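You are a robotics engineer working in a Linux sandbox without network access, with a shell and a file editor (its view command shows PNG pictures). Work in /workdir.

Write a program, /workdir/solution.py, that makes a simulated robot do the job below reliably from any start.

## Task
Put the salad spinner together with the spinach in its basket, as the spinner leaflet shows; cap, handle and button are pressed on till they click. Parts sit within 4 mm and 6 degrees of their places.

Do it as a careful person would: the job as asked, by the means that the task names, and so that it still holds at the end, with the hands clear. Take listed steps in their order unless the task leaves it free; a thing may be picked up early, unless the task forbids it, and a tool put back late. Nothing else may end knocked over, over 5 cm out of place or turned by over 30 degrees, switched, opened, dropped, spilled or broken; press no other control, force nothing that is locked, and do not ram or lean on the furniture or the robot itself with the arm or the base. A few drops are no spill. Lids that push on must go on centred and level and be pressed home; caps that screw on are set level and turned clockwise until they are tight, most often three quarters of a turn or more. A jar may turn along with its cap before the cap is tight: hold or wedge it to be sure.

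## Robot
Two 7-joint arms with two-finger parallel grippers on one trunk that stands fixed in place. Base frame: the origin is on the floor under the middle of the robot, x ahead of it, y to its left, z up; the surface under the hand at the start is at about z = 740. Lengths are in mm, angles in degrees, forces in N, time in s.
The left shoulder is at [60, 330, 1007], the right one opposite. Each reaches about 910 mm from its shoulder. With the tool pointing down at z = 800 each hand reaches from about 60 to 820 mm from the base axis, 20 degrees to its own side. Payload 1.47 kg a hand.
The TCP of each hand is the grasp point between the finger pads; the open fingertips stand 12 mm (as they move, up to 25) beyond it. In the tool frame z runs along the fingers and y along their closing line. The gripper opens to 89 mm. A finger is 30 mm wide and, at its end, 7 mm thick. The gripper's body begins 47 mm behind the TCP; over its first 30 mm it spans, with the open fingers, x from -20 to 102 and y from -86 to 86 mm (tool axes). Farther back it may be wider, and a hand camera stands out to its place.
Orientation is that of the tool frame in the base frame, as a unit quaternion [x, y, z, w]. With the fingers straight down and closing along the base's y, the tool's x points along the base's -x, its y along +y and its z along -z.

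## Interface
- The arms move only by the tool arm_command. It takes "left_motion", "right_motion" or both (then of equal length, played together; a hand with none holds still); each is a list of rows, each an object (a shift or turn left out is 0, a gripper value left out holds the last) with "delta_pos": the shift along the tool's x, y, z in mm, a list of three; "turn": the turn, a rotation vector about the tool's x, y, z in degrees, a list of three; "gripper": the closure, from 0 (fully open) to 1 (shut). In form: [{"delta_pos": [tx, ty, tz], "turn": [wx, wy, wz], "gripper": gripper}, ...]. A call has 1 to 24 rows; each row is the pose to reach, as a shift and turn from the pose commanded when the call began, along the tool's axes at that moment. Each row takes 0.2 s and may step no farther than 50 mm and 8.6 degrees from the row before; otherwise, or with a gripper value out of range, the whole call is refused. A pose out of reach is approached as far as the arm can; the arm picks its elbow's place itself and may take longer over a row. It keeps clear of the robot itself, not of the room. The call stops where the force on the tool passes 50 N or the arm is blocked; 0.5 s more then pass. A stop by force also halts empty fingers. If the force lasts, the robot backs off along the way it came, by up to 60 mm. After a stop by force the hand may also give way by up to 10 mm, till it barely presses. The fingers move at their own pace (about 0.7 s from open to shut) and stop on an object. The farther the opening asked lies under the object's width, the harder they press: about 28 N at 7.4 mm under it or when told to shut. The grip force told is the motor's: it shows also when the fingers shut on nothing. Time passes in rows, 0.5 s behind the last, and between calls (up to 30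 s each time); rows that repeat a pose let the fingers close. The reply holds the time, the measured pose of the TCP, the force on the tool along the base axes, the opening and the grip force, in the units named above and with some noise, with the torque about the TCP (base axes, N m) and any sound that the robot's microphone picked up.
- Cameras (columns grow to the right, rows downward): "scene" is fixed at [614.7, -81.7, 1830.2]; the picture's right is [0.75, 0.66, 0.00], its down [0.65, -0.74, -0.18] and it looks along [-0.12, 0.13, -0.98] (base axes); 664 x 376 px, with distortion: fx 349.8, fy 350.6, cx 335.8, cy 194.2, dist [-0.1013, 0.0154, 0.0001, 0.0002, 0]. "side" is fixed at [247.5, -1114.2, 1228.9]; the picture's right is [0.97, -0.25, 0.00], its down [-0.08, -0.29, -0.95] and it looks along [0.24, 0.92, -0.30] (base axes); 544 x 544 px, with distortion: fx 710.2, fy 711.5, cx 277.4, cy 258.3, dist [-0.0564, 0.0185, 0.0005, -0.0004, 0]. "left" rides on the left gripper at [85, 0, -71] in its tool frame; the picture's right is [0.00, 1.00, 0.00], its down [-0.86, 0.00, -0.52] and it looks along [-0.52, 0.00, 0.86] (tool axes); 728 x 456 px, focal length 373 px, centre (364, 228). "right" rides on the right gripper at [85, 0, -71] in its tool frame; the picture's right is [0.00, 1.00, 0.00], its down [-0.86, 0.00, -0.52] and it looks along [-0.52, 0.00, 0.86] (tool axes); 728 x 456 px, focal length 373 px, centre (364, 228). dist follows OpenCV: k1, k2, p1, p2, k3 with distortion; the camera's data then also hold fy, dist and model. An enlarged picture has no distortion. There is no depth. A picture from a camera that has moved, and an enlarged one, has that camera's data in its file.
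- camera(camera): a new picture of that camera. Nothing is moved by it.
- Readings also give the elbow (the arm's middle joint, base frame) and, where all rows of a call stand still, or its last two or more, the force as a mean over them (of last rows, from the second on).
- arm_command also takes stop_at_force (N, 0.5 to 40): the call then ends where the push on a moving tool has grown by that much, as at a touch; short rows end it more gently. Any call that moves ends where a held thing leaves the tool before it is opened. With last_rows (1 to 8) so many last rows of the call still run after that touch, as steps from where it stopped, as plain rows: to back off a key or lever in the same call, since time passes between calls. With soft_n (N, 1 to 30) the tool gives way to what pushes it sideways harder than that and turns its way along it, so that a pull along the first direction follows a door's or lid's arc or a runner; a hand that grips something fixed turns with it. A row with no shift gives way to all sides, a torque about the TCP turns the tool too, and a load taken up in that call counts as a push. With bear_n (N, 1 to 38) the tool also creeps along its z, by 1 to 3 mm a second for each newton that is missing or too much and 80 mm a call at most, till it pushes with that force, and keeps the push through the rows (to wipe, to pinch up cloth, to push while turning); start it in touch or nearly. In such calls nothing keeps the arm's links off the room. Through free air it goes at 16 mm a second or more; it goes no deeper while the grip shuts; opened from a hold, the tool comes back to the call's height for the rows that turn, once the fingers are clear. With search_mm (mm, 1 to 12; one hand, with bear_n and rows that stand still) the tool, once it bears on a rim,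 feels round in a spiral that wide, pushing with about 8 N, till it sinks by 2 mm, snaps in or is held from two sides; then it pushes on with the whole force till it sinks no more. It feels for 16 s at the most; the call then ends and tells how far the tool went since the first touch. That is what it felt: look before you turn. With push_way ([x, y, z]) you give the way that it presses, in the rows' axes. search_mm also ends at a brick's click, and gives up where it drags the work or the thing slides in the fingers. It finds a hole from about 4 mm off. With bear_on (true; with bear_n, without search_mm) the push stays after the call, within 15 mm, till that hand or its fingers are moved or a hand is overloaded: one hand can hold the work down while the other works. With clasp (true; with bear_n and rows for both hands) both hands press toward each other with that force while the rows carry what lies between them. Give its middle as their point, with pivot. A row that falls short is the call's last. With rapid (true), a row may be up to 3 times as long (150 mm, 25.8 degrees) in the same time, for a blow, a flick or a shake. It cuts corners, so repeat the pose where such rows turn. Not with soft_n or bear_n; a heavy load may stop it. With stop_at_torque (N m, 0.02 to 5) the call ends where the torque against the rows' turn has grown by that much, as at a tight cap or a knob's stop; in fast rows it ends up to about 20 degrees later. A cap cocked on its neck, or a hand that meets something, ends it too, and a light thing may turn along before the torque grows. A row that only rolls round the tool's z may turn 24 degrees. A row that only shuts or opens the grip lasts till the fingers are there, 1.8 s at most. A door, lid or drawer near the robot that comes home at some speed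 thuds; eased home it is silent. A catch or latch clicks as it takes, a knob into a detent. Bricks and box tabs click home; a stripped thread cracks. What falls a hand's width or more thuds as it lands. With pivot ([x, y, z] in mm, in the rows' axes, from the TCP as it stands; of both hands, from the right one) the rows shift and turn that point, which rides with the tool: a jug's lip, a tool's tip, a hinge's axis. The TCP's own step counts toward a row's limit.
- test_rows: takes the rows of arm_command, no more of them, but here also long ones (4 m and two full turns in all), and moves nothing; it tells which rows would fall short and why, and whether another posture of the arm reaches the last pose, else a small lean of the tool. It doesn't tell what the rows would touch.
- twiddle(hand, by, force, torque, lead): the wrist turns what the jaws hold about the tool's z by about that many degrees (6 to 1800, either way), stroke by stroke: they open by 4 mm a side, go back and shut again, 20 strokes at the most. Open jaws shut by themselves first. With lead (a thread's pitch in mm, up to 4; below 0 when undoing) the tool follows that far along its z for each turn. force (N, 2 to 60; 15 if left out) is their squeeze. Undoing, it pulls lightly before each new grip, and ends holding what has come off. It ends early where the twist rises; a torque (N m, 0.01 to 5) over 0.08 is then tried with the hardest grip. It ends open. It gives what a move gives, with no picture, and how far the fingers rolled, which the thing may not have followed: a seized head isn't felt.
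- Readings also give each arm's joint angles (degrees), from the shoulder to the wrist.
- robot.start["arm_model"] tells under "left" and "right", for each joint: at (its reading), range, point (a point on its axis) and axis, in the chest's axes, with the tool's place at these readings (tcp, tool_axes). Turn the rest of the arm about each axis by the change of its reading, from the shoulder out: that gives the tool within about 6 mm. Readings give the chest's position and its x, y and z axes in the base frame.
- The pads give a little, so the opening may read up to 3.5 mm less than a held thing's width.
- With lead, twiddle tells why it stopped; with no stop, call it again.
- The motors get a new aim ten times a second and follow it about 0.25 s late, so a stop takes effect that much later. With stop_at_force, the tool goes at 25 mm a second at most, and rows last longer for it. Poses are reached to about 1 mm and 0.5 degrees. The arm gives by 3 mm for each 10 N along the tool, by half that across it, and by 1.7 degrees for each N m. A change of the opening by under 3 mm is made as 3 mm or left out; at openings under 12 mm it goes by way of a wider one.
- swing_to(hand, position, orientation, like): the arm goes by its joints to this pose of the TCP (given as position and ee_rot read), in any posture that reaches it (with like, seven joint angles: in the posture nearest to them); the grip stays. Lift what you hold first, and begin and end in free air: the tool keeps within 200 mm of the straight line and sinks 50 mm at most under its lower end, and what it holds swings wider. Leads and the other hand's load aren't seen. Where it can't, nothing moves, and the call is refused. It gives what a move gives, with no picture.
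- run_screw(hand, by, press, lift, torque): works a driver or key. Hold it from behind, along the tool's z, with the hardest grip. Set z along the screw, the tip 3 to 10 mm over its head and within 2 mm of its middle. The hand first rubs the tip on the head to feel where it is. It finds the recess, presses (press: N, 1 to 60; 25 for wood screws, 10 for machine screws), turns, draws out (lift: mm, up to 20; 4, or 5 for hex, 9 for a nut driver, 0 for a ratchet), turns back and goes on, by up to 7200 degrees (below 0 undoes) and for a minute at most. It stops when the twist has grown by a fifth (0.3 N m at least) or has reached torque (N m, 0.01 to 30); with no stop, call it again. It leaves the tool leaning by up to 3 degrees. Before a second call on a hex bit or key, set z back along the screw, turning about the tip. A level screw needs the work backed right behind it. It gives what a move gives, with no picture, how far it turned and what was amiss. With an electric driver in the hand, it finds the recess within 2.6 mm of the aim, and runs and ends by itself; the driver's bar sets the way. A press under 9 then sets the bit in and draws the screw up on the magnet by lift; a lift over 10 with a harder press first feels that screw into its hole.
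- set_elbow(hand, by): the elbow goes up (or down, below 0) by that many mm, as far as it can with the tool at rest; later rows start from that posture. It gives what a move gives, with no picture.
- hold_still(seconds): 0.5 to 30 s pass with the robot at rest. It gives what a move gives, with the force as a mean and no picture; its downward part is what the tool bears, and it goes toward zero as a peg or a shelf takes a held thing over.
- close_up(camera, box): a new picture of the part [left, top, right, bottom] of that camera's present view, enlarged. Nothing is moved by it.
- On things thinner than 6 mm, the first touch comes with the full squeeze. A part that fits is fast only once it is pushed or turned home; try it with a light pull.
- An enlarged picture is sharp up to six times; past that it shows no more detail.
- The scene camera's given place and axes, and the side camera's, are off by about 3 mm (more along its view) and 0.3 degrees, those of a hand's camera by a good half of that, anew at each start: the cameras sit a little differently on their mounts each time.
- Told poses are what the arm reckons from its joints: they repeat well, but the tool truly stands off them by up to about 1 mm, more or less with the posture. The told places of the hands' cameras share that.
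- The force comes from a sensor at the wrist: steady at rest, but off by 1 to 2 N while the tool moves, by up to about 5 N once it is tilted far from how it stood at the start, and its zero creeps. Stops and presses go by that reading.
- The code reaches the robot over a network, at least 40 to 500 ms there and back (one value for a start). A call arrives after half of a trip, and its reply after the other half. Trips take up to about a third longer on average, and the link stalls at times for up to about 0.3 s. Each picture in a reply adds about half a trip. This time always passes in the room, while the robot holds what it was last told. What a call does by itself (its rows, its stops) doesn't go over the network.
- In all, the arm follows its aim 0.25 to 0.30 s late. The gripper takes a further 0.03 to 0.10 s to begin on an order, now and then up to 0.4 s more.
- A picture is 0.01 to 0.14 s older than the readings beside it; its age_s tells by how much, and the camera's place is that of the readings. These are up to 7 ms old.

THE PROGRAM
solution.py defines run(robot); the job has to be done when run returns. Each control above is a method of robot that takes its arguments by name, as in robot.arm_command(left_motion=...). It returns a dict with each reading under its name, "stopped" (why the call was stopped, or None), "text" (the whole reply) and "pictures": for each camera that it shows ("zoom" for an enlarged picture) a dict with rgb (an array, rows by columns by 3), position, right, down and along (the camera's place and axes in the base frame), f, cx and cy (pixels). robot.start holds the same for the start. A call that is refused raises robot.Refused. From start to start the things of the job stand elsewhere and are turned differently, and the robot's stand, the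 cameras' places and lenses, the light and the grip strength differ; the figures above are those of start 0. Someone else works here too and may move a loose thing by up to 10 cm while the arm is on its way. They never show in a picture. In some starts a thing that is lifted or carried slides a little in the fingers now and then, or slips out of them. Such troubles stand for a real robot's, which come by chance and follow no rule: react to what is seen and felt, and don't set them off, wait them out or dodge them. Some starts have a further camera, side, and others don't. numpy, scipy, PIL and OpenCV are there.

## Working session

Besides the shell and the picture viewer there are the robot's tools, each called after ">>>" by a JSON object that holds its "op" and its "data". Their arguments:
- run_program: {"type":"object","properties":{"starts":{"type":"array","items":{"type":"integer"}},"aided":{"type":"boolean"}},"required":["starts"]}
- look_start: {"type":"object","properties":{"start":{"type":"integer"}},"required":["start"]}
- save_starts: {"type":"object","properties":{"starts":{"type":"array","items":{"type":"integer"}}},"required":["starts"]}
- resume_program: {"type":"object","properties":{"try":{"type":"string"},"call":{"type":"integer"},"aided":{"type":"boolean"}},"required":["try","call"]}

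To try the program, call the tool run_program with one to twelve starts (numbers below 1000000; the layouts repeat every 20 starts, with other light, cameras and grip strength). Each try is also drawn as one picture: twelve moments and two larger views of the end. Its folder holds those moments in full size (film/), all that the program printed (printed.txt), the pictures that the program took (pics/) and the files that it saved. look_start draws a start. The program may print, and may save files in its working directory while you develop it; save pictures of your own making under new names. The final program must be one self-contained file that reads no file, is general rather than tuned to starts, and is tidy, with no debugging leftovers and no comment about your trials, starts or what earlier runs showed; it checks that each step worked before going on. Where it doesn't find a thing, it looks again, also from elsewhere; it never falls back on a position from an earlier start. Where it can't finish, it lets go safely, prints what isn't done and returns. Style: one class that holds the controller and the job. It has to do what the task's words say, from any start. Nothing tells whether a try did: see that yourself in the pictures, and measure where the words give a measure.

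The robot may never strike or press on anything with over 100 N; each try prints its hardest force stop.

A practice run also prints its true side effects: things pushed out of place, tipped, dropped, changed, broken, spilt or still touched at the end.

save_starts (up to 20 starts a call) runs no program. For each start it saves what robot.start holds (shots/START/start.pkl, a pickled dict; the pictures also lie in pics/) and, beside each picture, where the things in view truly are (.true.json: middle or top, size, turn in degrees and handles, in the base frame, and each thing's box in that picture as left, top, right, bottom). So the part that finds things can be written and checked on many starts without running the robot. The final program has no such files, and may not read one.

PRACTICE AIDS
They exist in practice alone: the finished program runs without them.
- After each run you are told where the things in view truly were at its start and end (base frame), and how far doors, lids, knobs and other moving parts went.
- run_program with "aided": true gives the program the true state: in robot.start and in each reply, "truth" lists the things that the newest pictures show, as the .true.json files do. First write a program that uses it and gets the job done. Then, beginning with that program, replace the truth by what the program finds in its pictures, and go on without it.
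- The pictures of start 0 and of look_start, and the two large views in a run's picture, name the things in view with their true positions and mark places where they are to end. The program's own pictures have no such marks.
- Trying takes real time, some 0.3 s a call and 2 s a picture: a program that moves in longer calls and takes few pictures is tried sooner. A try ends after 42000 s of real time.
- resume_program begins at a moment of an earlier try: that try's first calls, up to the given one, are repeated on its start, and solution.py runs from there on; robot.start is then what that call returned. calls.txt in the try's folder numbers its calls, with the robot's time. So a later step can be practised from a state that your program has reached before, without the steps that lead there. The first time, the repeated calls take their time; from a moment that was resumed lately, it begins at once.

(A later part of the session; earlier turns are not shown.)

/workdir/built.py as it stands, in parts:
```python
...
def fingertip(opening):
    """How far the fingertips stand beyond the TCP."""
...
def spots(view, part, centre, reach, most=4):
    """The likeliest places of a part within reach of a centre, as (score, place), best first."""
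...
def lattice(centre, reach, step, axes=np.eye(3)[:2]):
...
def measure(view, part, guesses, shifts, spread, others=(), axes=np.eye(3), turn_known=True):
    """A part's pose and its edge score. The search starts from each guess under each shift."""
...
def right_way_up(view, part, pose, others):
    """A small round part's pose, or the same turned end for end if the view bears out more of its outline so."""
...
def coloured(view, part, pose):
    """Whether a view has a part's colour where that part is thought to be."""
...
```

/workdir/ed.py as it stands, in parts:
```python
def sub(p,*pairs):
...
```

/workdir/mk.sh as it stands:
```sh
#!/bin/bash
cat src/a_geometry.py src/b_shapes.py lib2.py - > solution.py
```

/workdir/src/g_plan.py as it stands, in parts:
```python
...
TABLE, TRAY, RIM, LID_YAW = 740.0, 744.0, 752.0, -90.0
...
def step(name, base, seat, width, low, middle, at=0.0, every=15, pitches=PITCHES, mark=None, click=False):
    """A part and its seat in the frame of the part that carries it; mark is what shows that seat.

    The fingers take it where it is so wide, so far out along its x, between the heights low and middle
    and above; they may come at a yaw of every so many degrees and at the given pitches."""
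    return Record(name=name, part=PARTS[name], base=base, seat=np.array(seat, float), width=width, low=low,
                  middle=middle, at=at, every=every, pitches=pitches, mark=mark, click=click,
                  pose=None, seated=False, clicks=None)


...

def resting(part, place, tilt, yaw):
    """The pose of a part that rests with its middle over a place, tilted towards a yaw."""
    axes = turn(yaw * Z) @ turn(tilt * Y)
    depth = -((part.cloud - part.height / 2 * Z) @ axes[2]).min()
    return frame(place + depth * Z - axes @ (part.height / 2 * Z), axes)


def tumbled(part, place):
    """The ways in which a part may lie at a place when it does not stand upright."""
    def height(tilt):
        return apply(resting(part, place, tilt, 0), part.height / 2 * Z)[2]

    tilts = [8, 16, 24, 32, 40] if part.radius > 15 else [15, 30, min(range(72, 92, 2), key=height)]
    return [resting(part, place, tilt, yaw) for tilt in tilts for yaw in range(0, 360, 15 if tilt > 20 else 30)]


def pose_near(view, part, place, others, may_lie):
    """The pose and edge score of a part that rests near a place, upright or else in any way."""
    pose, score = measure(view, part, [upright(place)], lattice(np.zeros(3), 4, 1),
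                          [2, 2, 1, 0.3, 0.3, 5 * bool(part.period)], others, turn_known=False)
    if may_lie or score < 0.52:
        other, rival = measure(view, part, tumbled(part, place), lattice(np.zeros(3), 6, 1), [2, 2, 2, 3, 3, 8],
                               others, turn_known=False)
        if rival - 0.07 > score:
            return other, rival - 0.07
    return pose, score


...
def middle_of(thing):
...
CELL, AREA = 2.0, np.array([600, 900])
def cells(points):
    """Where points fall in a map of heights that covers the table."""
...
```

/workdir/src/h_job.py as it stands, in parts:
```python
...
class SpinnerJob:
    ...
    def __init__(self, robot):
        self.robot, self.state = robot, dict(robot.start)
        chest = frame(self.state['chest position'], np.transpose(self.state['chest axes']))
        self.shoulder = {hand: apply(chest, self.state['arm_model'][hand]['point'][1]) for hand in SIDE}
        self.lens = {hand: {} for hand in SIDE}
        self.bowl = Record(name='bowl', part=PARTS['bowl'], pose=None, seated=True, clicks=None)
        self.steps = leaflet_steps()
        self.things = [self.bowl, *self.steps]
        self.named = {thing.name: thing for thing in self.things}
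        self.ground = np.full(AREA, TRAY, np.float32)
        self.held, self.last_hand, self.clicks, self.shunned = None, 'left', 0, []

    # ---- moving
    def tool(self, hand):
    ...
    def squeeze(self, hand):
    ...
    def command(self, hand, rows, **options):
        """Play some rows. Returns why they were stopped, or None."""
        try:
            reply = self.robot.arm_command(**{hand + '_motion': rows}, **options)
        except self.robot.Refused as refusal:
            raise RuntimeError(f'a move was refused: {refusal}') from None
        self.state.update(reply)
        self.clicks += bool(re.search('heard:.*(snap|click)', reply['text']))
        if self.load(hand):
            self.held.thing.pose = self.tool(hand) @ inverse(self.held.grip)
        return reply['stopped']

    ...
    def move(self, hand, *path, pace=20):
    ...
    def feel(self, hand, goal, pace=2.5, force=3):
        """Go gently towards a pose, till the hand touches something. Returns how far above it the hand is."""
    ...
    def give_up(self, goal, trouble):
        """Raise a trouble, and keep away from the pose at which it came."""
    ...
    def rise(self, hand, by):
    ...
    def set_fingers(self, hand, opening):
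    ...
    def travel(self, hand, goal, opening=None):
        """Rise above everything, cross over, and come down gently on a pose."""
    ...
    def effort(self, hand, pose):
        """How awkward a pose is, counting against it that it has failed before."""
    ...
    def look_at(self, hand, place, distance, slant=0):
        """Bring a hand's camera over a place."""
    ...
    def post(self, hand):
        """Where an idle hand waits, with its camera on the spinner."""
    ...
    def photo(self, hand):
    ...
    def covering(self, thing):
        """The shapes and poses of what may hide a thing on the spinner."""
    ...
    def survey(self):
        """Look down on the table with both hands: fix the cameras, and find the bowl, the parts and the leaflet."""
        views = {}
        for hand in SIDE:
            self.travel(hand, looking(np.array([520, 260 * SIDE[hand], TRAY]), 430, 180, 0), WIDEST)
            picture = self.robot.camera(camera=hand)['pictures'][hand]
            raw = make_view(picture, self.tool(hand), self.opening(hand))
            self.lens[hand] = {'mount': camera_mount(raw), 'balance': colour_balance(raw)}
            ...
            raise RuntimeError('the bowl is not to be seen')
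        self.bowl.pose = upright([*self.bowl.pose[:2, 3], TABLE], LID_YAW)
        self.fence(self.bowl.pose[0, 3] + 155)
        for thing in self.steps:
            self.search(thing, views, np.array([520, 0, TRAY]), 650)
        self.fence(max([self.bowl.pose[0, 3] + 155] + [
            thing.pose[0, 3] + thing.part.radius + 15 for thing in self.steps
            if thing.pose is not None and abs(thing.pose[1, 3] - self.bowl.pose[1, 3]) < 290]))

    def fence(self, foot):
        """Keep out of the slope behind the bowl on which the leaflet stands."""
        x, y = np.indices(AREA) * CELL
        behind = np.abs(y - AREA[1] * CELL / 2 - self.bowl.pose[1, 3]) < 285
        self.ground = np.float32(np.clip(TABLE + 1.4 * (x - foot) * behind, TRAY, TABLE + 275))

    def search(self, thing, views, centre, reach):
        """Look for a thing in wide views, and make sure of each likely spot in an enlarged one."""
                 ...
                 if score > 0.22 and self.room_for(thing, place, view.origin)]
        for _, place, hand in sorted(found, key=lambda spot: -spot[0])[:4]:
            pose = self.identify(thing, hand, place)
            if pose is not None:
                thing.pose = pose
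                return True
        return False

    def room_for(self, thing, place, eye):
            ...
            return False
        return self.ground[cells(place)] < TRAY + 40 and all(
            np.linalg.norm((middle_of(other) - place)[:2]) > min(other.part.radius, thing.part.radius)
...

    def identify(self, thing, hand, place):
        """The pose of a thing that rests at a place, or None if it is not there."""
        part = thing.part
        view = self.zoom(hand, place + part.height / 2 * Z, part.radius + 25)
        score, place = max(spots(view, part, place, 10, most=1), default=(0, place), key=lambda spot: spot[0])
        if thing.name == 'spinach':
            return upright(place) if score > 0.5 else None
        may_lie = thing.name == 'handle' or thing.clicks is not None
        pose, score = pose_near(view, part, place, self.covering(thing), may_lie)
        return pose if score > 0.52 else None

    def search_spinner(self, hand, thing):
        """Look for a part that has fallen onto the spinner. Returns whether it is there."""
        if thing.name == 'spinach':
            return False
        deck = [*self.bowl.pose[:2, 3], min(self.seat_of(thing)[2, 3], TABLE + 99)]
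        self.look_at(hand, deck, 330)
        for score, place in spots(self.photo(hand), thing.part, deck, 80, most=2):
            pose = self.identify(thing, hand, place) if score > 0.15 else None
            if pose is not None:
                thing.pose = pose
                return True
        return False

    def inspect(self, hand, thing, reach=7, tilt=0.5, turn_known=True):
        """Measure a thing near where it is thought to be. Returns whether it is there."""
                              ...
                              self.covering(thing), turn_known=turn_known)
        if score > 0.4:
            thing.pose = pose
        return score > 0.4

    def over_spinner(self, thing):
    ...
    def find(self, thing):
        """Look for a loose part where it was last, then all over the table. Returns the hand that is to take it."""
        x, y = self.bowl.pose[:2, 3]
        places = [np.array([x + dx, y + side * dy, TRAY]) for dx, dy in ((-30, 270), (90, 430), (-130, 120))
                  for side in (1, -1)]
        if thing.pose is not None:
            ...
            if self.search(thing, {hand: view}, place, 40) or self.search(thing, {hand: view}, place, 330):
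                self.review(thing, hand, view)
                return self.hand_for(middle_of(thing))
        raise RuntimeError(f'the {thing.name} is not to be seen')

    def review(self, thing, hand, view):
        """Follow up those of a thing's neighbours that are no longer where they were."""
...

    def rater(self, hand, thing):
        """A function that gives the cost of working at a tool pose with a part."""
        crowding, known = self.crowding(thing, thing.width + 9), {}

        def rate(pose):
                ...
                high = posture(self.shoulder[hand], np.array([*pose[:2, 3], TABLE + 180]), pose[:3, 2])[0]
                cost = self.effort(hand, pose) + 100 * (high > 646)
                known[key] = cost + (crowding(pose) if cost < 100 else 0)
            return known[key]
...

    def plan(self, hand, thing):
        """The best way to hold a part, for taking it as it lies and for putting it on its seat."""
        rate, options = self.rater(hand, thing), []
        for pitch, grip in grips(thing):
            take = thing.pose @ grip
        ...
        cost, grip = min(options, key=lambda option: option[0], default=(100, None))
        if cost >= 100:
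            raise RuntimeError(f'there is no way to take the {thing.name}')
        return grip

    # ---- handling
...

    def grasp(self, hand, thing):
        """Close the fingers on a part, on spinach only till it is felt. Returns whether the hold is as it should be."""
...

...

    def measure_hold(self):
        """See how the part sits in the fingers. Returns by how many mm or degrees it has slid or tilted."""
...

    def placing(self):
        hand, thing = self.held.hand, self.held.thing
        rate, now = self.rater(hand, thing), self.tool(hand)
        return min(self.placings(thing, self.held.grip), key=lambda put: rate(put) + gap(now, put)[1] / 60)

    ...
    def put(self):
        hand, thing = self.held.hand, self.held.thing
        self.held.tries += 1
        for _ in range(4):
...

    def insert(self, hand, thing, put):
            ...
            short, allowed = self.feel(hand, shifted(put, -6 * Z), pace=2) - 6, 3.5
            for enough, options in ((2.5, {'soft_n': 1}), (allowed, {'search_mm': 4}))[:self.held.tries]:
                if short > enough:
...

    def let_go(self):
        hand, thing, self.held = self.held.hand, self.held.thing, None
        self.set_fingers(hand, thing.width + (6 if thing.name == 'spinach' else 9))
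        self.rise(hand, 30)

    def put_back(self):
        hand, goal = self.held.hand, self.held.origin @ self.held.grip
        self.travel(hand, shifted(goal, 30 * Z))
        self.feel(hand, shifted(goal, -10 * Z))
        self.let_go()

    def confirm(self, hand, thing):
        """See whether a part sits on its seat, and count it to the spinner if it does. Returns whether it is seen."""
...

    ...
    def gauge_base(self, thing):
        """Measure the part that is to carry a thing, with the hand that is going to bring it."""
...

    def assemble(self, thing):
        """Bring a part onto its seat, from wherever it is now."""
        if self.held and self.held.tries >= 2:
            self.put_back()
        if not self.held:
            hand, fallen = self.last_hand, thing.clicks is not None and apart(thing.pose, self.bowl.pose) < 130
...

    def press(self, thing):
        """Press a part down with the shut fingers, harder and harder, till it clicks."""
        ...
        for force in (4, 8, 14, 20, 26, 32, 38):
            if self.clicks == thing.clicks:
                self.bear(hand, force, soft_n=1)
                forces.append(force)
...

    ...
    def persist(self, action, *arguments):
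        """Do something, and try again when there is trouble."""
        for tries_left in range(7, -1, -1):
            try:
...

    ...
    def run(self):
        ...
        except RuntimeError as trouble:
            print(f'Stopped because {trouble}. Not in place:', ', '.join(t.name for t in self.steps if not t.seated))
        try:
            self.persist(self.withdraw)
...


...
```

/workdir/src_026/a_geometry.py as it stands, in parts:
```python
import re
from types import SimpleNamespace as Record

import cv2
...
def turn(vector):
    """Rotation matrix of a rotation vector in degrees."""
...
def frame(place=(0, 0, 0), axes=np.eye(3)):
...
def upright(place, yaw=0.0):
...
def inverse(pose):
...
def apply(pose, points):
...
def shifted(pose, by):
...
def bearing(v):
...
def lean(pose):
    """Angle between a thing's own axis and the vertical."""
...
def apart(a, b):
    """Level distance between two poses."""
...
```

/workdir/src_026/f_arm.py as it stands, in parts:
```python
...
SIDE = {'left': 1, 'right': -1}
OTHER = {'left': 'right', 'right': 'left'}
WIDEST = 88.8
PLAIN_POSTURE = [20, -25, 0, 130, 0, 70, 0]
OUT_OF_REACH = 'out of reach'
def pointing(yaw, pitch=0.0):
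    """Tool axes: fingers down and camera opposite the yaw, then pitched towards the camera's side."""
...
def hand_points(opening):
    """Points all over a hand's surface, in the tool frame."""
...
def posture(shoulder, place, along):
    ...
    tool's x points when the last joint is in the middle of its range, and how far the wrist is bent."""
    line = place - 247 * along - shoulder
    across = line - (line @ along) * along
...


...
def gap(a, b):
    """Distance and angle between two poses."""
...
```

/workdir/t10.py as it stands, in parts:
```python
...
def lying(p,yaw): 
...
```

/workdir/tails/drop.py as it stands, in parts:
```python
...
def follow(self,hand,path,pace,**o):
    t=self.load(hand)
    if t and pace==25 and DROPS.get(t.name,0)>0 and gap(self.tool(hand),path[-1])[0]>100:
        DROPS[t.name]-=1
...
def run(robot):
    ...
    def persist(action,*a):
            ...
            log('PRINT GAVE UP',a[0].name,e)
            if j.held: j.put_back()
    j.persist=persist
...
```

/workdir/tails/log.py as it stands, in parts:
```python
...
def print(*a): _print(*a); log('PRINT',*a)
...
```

View /workdir/v.png

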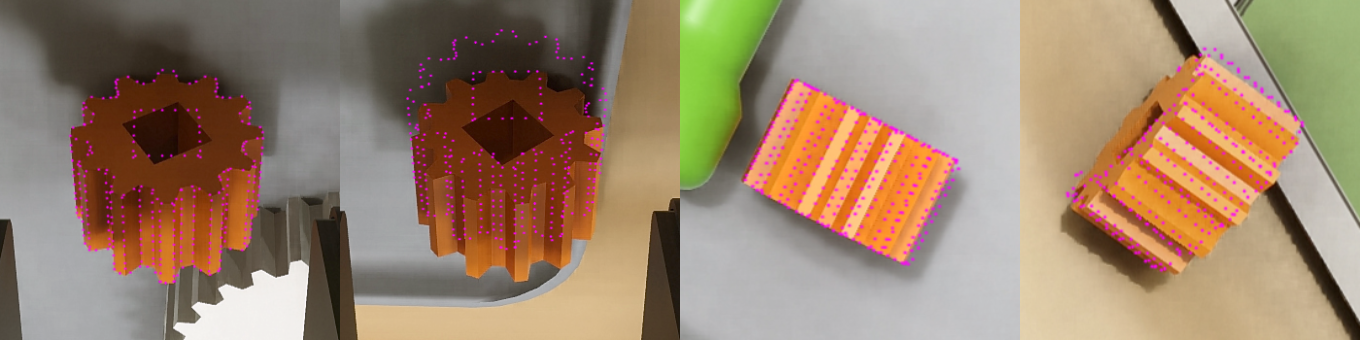

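```bash
cd /workdir && python3 - <<'E'
from ed import sub
sub('src/g_plan.py',
"pose=None, seated=False, clicks=None)","pose=None, home=None, taken=False, seated=False, clicked=False)",
'''def resting(part, place, tilt, yaw):
    """The pose of a part that rests with its middle over a place, tilted towards a yaw."""
    axes = turn(yaw * Z) @ turn(tilt * Y)
''','''def loose_grips(thing):
    """Ways to hold a small part however it lies, by its sides or its ends, as (width, tool pose)."""
    axis, height = thing.pose[:3, 2], thing.part.height
    for yaw in bearing(axis) + np.arange(0, 360, 15):
        endwise = abs(pointing(yaw)[:, 1] @ axis)
        width, middle = (height, height / 2) if endwise > 0.5 else (thing.width, thing.middle)
        if not 0.15 < endwise < 0.96:
            for axes, aside in product([pointing(yaw, pitch) for pitch in range(-24, 49, 12)], (-11, 0, 11)):
                yield width, frame(apply(thing.pose, middle * Z) + axes @ [aside, 0, 5 - fingertip(width)], axes)


def resting(part, place, axes):
    """The pose of a part that is turned in some way and rests with its middle over a place."""
''',
"return apply(resting(part, place, tilt, 0), part.height / 2 * Z)[2]","return apply(resting(part, place, turn(tilt * Y)), part.height / 2 * Z)[2]",
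"""    return [resting(part, place, tilt, yaw) for tilt in tilts for yaw in range(0, 360, 15 if tilt > 20 else 30)]
""","""    return [resting(part, place, turn(yaw * Z) @ turn(tilt * Y))
            for tilt in tilts for yaw in range(0, 360, 10 if tilt > 20 else 30)]
""",
"""        other, rival = measure(view, part, tumbled(part, place), lattice(np.zeros(3), 6, 1), [2, 2, 2, 3, 3, 8],
                               others, turn_known=False)
""","""        other, rival = measure(view, part, tumbled(part, place), lattice(np.zeros(3), 7, 1), [2, 2, 2, 3, 3, 8],
                               others, turn_known=False)
""")
sub('src/a_geometry.py',"import re\n","import re\nfrom itertools import product\n")
sub('src/h_job.py',
"pose=None, seated=True, clicks=None)","pose=None, taken=False, seated=True)",
"""        self.ground = np.full(AREA, TRAY, np.float32)
        self.held, self.last_hand, self.clicks, self.shunned = None, 'left', 0, []
""","""        self.ground, self.leaflet_foot = np.full(AREA, TRAY, np.float32), 0
        self.held, self.at_work, self.last_hand, self.shunned = None, None, 'left', []
""",
"""        self.clicks += bool(re.search('heard:.*(snap|click)', reply['text']))
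""","""        if self.at_work and re.search('heard:.*(snap|click)', reply['text']):
            self.at_work.clicked = True
""",
# survey / fence
"""        self.fence(self.bowl.pose[0, 3] + 155)
        for thing in self.steps:
            self.search(thing, views, np.array([520, 0, TRAY]), 650)
        self.fence(max([self.bowl.pose[0, 3] + 155] + [
            thing.pose[0, 3] + thing.part.radius + 15 for thing in self.steps
            if thing.pose is not None and abs(thing.pose[1, 3] - self.bowl.pose[1, 3]) < 290]))

    def fence(self, foot):
        \"\"\"Keep out of the slope behind the bowl on which the leaflet stands.\"\"\"
        x, y = np.indices(AREA) * CELL
        behind = np.abs(y - AREA[1] * CELL / 2 - self.bowl.pose[1, 3]) < 285
        self.ground = np.float32(np.clip(TABLE + 1.4 * (x - foot) * behind, TRAY, TABLE + 275))
""","""        self.fence()
        for thing in self.steps:
            self.search(thing, views, np.array([520, 0, TRAY]), 650)
        self.fence()

    def fence(self):
        \"\"\"Keep out of the leaflet's slope, which begins behind the bowl and behind all parts seen so far.\"\"\"
        self.leaflet_foot = max(self.leaflet_foot, self.bowl.pose[0, 3] + 155, *(
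            middle_of(thing)[0] + thing.part.radius + 15 for thing in self.steps
            if thing.pose is not None and abs(thing.pose[1, 3] - self.bowl.pose[1, 3]) < 290))
        x, y = np.indices(AREA) * CELL
        behind = np.abs(y - AREA[1] * CELL / 2 - self.bowl.pose[1, 3]) < 285
        self.ground = np.float32(np.clip(TABLE + 1.4 * (x - self.leaflet_foot) * behind, TRAY, TABLE + 275))
""",
"""        for _, place, hand in sorted(found, key=lambda spot: -spot[0])[:4]:
            pose = self.identify(thing, hand, place)
            if pose is not None:
                thing.pose = pose
                return True
        return False
""","""        found.sort(key=lambda spot: -spot[0])
        return any(self.identify(hand, thing, place) for _, place, hand in found[:4])
""",
"self.ground[cells(place)] < TRAY + 40 and","self.ground[cells(place)] < TRAY + (120 if thing.taken else 40) and",
'''    def identify(self, thing, hand, place):
        """The pose of a thing that rests at a place, or None if it is not there."""
''','''    def identify(self, hand, thing, place):
        """Measure a thing that may rest at a place. Returns whether it is there."""
''',
"""        if thing.name == 'spinach':
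            return upright(place) if score > 0.5 else None
        may_lie = thing.name == 'handle' or thing.clicks is not None
        pose, score = pose_near(view, part, place, self.covering(thing), may_lie)
        return pose if score > 0.52 else None
""","""        if thing.name == 'spinach':
            return score > 0.5 and self.accept(thing, view, upright(place))
        pose, score = pose_near(view, part, place, self.covering(thing), thing.taken or thing.name == 'handle')
        return score > (0.4 if thing.name == 'gear' else 0.52) and self.accept(thing, view, pose)

    def accept(self, thing, view, pose):
        \"\"\"Note a thing's pose if a view has its colour there. Returns whether it has.\"\"\"
        if not coloured(view, thing.part, pose):
            return False
        turnable = thing.taken and thing.name in ('cap', 'button')
        thing.pose = right_way_up(view, thing.part, pose, self.covering(thing)) if turnable else pose
        return True
""",
"""        self.look_at(hand, deck, 330)
        for score, place in spots(self.photo(hand), thing.part, deck, 80, most=2):
            pose = self.identify(thing, hand, place) if score > 0.15 else None
            if pose is not None:
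                thing.pose = pose
                return True
        return False
""","""        for slant in (18, -8):
            self.look_at(hand, deck, 330, slant)
            found = spots(self.photo(hand), thing.part, deck, 80, most=4)
            found = [place for score, place in found if score > 0.15 and apart(frame(place), self.bowl.pose) < 90]
            if any(self.identify(hand, thing, place) for place in found[:2]):
                return True
        return False
""",
"""        if score > 0.4:
            thing.pose = pose
        return score > 0.4
""","""        return score > 0.4 and self.accept(thing, view, pose)
""",
"((-30, 270), (90, 430), (-130, 120))\n                  for side in (1, -1)]","((-30, 270), (90, 430), (-130, 120), (110, 130))\n                  for side in (1, -1)]",
"""                self.review(thing, hand, view)
""","""                self.review(thing, hand, view)
                self.fence()
""",
# planning
'''    def rater(self, hand, thing):
        """A function that gives the cost of working at a tool pose with a part."""
        crowding, known = self.crowding(thing, thing.width + 9), {}
''','''    def rater(self, hand, thing, width):
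        """A function that gives the cost of working at a tool pose with a part that is held where it is so wide."""
        crowding, other_hand, known = self.crowding(thing, width + 9), self.post(OTHER[hand]), {}
''',
"""                cost = self.effort(hand, pose) + 100 * (high > 646)
""","""                elbow_room = gap(pose @ frame(-WRIST * Z), other_hand)[0]
                cost = self.effort(hand, pose) + 100 * (high > 646) + np.interp(elbow_room, [110, 130, 180], [100, 4, 0])
""",
"""        rate, options = self.rater(hand, thing), []
""","""        rate, options = self.rater(hand, thing, thing.width), []
""",
"""        if cost >= 100:
            raise RuntimeError(f'there is no way to take the {thing.name}')
        return grip
""","""        if cost < 100:
            return Record(hand=hand, thing=thing, width=thing.width, grip=grip, rest=thing.pose, tries=2)
        return self.plan_righting(hand, thing)

    def plan_righting(self, hand, thing):
        \"\"\"How to take a small part that lies badly, and how to set it down in the open: upright, or else lying.\"\"\"
        part, options = thing.part, []
        rates = {width: self.rater(hand, thing, width) for width in (thing.width, part.height)}
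        for width, take in loose_grips(thing) if part.radius < 15 else ():
            grip, points = inverse(thing.pose) @ take, hand_points(width + 9)
            for pitch in range(-24, 67, 6) if rates[width](take) < 100 else ():
                rest = resting(part, np.zeros(3), pointing(0, pitch) @ grip[:3, :3].T)
                if apply(rest @ grip, points)[:, 2].min() > 1:
                    cost = np.interp(lean(rest), [0, 26, 27, 74, 75, 121, 122, 170, 180], [0, 8, 99, 99, 25, 30, 99, 99, 50])
                    options.append((cost + rates[width](take) + (180 - lean(take) + abs(pitch)) / 15, width, grip, rest))
        homes = [other.home for other in self.steps if other.seated and other.part.radius > 50]
        for cost, width, grip, rest in sorted(options, key=lambda option: option[0])[:60]:
            rests = [upright(home, yaw) @ rest for home in homes for yaw in range(0, 360, 30)]
            rest = min(rests, key=lambda pose: rates[width](pose @ grip) + apart(pose, thing.pose) / 100)
            if cost < 99 and rates[width](rest @ grip) < 100 and (rest[1, 3] - self.bowl.pose[1, 3]) * SIDE[hand] > 0:
                return Record(hand=hand, thing=thing, width=width, grip=grip, rest=rest, tries=0)
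        self.last_hand = OTHER[hand]
        raise RuntimeError(f'there is no way to take the {thing.name}')
""")
s=open('/workdir/src/h_job.py').read()
a=s.index('    def grasp(self'); b=s.index('    def measure_hold')
s=s[:a]+'''    def grasp(self, hold):
        """Close the fingers on a part, on spinach only till it is felt. Returns whether the hold is as it should be."""
        if hold.thing.name != 'spinach':
            self.set_fingers(hold.hand, 0)
            return -4 < self.opening(hold.hand) - hold.width < 2.5
        for opening, enough in ((43.3, 2.5), (40, 2.5), (36.7, 1.2), (33.5, 1.2)):
            self.command(hold.hand, [{'gripper': 1 - opening / WIDEST}] * 3)
            if self.squeeze(hold.hand) > enough:
                return True
        return False

    def hover(self, hand, thing):
        """Plan a hold, bring the open fingers just above the part, and measure it from there. Returns the hold."""
        for turn_known in (lean(thing.pose) < 30, True, True):
            hold = self.plan(hand, thing)
            goal, top = thing.pose @ hold.grip, apply(thing.pose, thing.part.cloud)[:, 2].max()
            self.travel(hand, shifted(goal, (top + 15 - apply(goal, fingertip(hold.width) * Z)[2]) * Z), hold.width + 9)
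            if not self.inspect(hand, thing, turn_known=turn_known):
                break
            if gap(goal, thing.pose @ hold.grip)[1] < 12:
                return hold
        raise RuntimeError(f'the {thing.name} is no longer where it was')

    def take(self, hand, thing):
        hold = self.hover(hand, thing)
        goal = thing.pose @ hold.grip
        self.move(hand, shifted(goal, (self.tool(hand)[2, 3] - goal[2, 3] - 4) * Z), pace=4)
        if self.feel(hand, goal) > max(3, RIM + 1 - apply(goal, fingertip(hold.width) * Z)[2]):
            self.give_up(goal, f'the fingers cannot get down to the {thing.name}')
        if self.state['stopped']:
            self.rise(hand, 1.2)
        if not self.grasp(hold):
            self.set_fingers(hand, max(hold.width, self.opening(hand)) + 9)
            raise RuntimeError(f'the fingers do not close well on the {thing.name}')
        if not thing.taken:
            thing.home = np.array([*thing.pose[:2, 3], TRAY])
        hold.grip, thing.taken, thing.clicked = inverse(thing.pose) @ self.tool(hand), True, False
        self.held, self.last_hand = hold, hand
        self.rise(hand, 20)

'''+s[b:]
a=s.index('    def let_go(self'); b=s.index('    def confirm')
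s=s[:a]+'''    def let_go(self):
        hold, self.held = self.held, None
        self.set_fingers(hold.hand, hold.width + (6 if hold.thing.name == 'spinach' else 9))
        self.rise(hold.hand, 30)

    def set_down(self):
        hand, goal = self.held.hand, self.held.rest @ self.held.grip
        self.travel(hand, shifted(goal, 20 * Z))
        self.feel(hand, shifted(goal, -10 * Z))
        self.let_go()

'''+s[b:]
a=s.index('    def assemble(self'); b=s.index('    def press(')
s=s[:a]+'''    def fetch(self, thing):
        """Find a part and take it, unless it turns out to be on its seat."""
        hand, fallen = self.last_hand, thing.taken and apart(thing.pose, self.bowl.pose) < 130
        if not (fallen and (self.confirm(hand, thing) or self.search_spinner(hand, thing))):
            if thing.name not in ('spinach', 'gear'):
                self.gauge_base(thing)
            hand = self.find(thing)
        if not thing.seated:
            self.take(hand, thing)

    def assemble(self, thing):
        """Bring a part onto its seat, from wherever it is now."""
        self.at_work = thing
        if self.held and not self.held.tries:
            self.set_down()
        if not self.held:
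            self.fetch(thing)
        if self.held:
            if not self.held.tries:
                raise RuntimeError(f'the {thing.name} must first be set down in a better pose')
            self.put()
            self.confirm(self.last_hand, thing)
        if not thing.seated:
            raise RuntimeError(f'the {thing.name} is not seen on its seat')
        if thing.click and not thing.clicked:
            self.press(thing)

'''+s[b:]
open('/workdir/src/h_job.py','w').write(s)
sub('src/h_job.py',
"rate, now = self.rater(hand, thing), self.tool(hand)","rate, now = self.rater(hand, thing, thing.width), self.tool(hand)",
"self.held.tries += 1","self.held.tries -= 1",
"[:self.held.tries]:","[:2 - self.held.tries]:",
"            if self.clicks == thing.clicks:\n                self.bear","            if not thing.clicked:\n                self.bear",
"        if self.clicks == thing.clicks:\n            raise","        if not thing.clicked:\n            raise",
"            self.put_back()\n        if self.bowl","            self.set_down()\n        if self.bowl",
"range(7, -1, -1)","range(11, -1, -1)",
"""            print(f'Stopped because {trouble}. Not in place:', ', '.join(t.name for t in self.steps if not t.seated))
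""","""            missing = [thing.name for thing in self.steps if not thing.seated or thing.click and not thing.clicked]
            print(f'Stopped because {trouble}. Not yet in place:', ', '.join(missing))
""")
sub('src/f_arm.py',"WIDEST = 88.8\n","WIDEST, WRIST = 88.8, 247.0\n","place - 247 * along","place - WRIST * along")
sub('tails/drop.py',"j.put_back()","j.set_down()","if t and pace==25 and","if t and pace==25 and self.held.tries==1 and")
E
./build.sh log drop && grep -n "clicks\|put_back\|origin" src/h_job.py; cat plans.py
```

```text
242:                 if score > 0.22 and self.room_for(thing, place, view.origin)]
640:        """Press a part down with the shut fingers, harder and harder, till it clicks."""
# offline: plan every part on every layout from the truth
import sys,glob,pickle,json,time
from dev import *
class R: pass
def job_for(d):
    r=R(); r.start=pickle.load(open(d+'/start.pkl','rb')); j=SpinnerJob(r); T={}
    for f in glob.glob(d+'/pics/*.true.json')+glob.glob(d+'/*.true.json'):
        q=json.load(open(f)); q=q if isinstance(q,list) else q.get('things',q)
        for t in q: T[t['name'],tuple(t['centre'])]=t
    return j,list(T.values())
if __name__=='__main__':
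  for d in sorted(glob.glob('shots/*'))[int(sys.argv[1]):int(sys.argv[2])]:
    j,T=job_for(d); out=[]
    b=[t for t in T if t['name'].endswith('bowl')][0]; j.bowl.pose=upright([*b['centre'][:2],TABLE],-90)
    for s in j.steps:
        c=[t for t in T if t['name'].endswith(s.name)]
        if not c: continue
        t=c[0]; T.remove(t); p=np.array([*t['centre'][:2],TRAY])
        s.pose=resting(s.part,p,84,t['yaw']*7) if s.name=='handle' else upright(p,t['yaw'])
    j.fence(max([j.bowl.pose[0,3]+155]+[t.pose[0,3]+t.part.radius+15 for t in j.steps if t.pose is not None and abs(t.pose[1,3]-j.bowl.pose[1,3])<290]))
    k=0
    for s in j.steps:
        if s.name=='spinach': s.seat=31.5*heading(120*k)+8*Z; k+=1
        if s.pose is not None:
            hand='left' if s.name in('basket','spinach','disc') else 'right'
            try:
                g=j.plan(hand,s); rate=j.rater(hand,s)
                out.append('%s %.0f/%.0f+%.0f'%(s.name[:3],180-lean(s.pose@g),rate(s.pose@g),min(rate(p) for p in j.placings(s,g))))
            except RuntimeError: out.append(s.name+' FAIL')
        s.pose=j.seat_of(s); s.seated=True
    print(d[6:],j.bowl.pose[:2,3],*out,flush=True)
```

```bash
cd /workdir && ls && wc -l src/*.py tails/*.py
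```

```text
__pycache__
body.py
build.sh
built.py
bundle.py
dev.py
dr.py
ed.py
exp_left.py
lg.sh
lib2.py
lib_explore.py
m_scene0.png
m_scene1.png
m_side0.png
m_side1.png
measure.py
mk.sh
models.py
mont.py
p1.txt
p2.txt
pics
plans.py
runs
rv.py
shots
slides.py
solution.py
src
src_026
start0
sv.py
t1.out
t1.py
t10.py
t11.py
t12.py
t13.py
t14.py
t15.py
t16.py
t17.py
t18.py
t19.py
t2.py
t20.py
t21.py
t22.py
t23.py
t24.py
t25.py
t26.py
t27.py
t28.py
t3.py
t4.py
t5.py
t6.py
t7.py
t8.py
t9.py
tails
tumbled.pkl
v.png
v2.png
v3.png
v4.png
   69 src/a_geometry.py
  113 src/b_shapes.py
   54 src/c_parts.py
  124 src/d_vision.py
  146 src/e_search.py
   94 src/f_arm.py
  112 src/g_plan.py
  696 src/h_job.py
   46 tails/collect.py
   34 tails/drop.py
   24 tails/elbow.py
   66 tails/log.py
 1578 total
```

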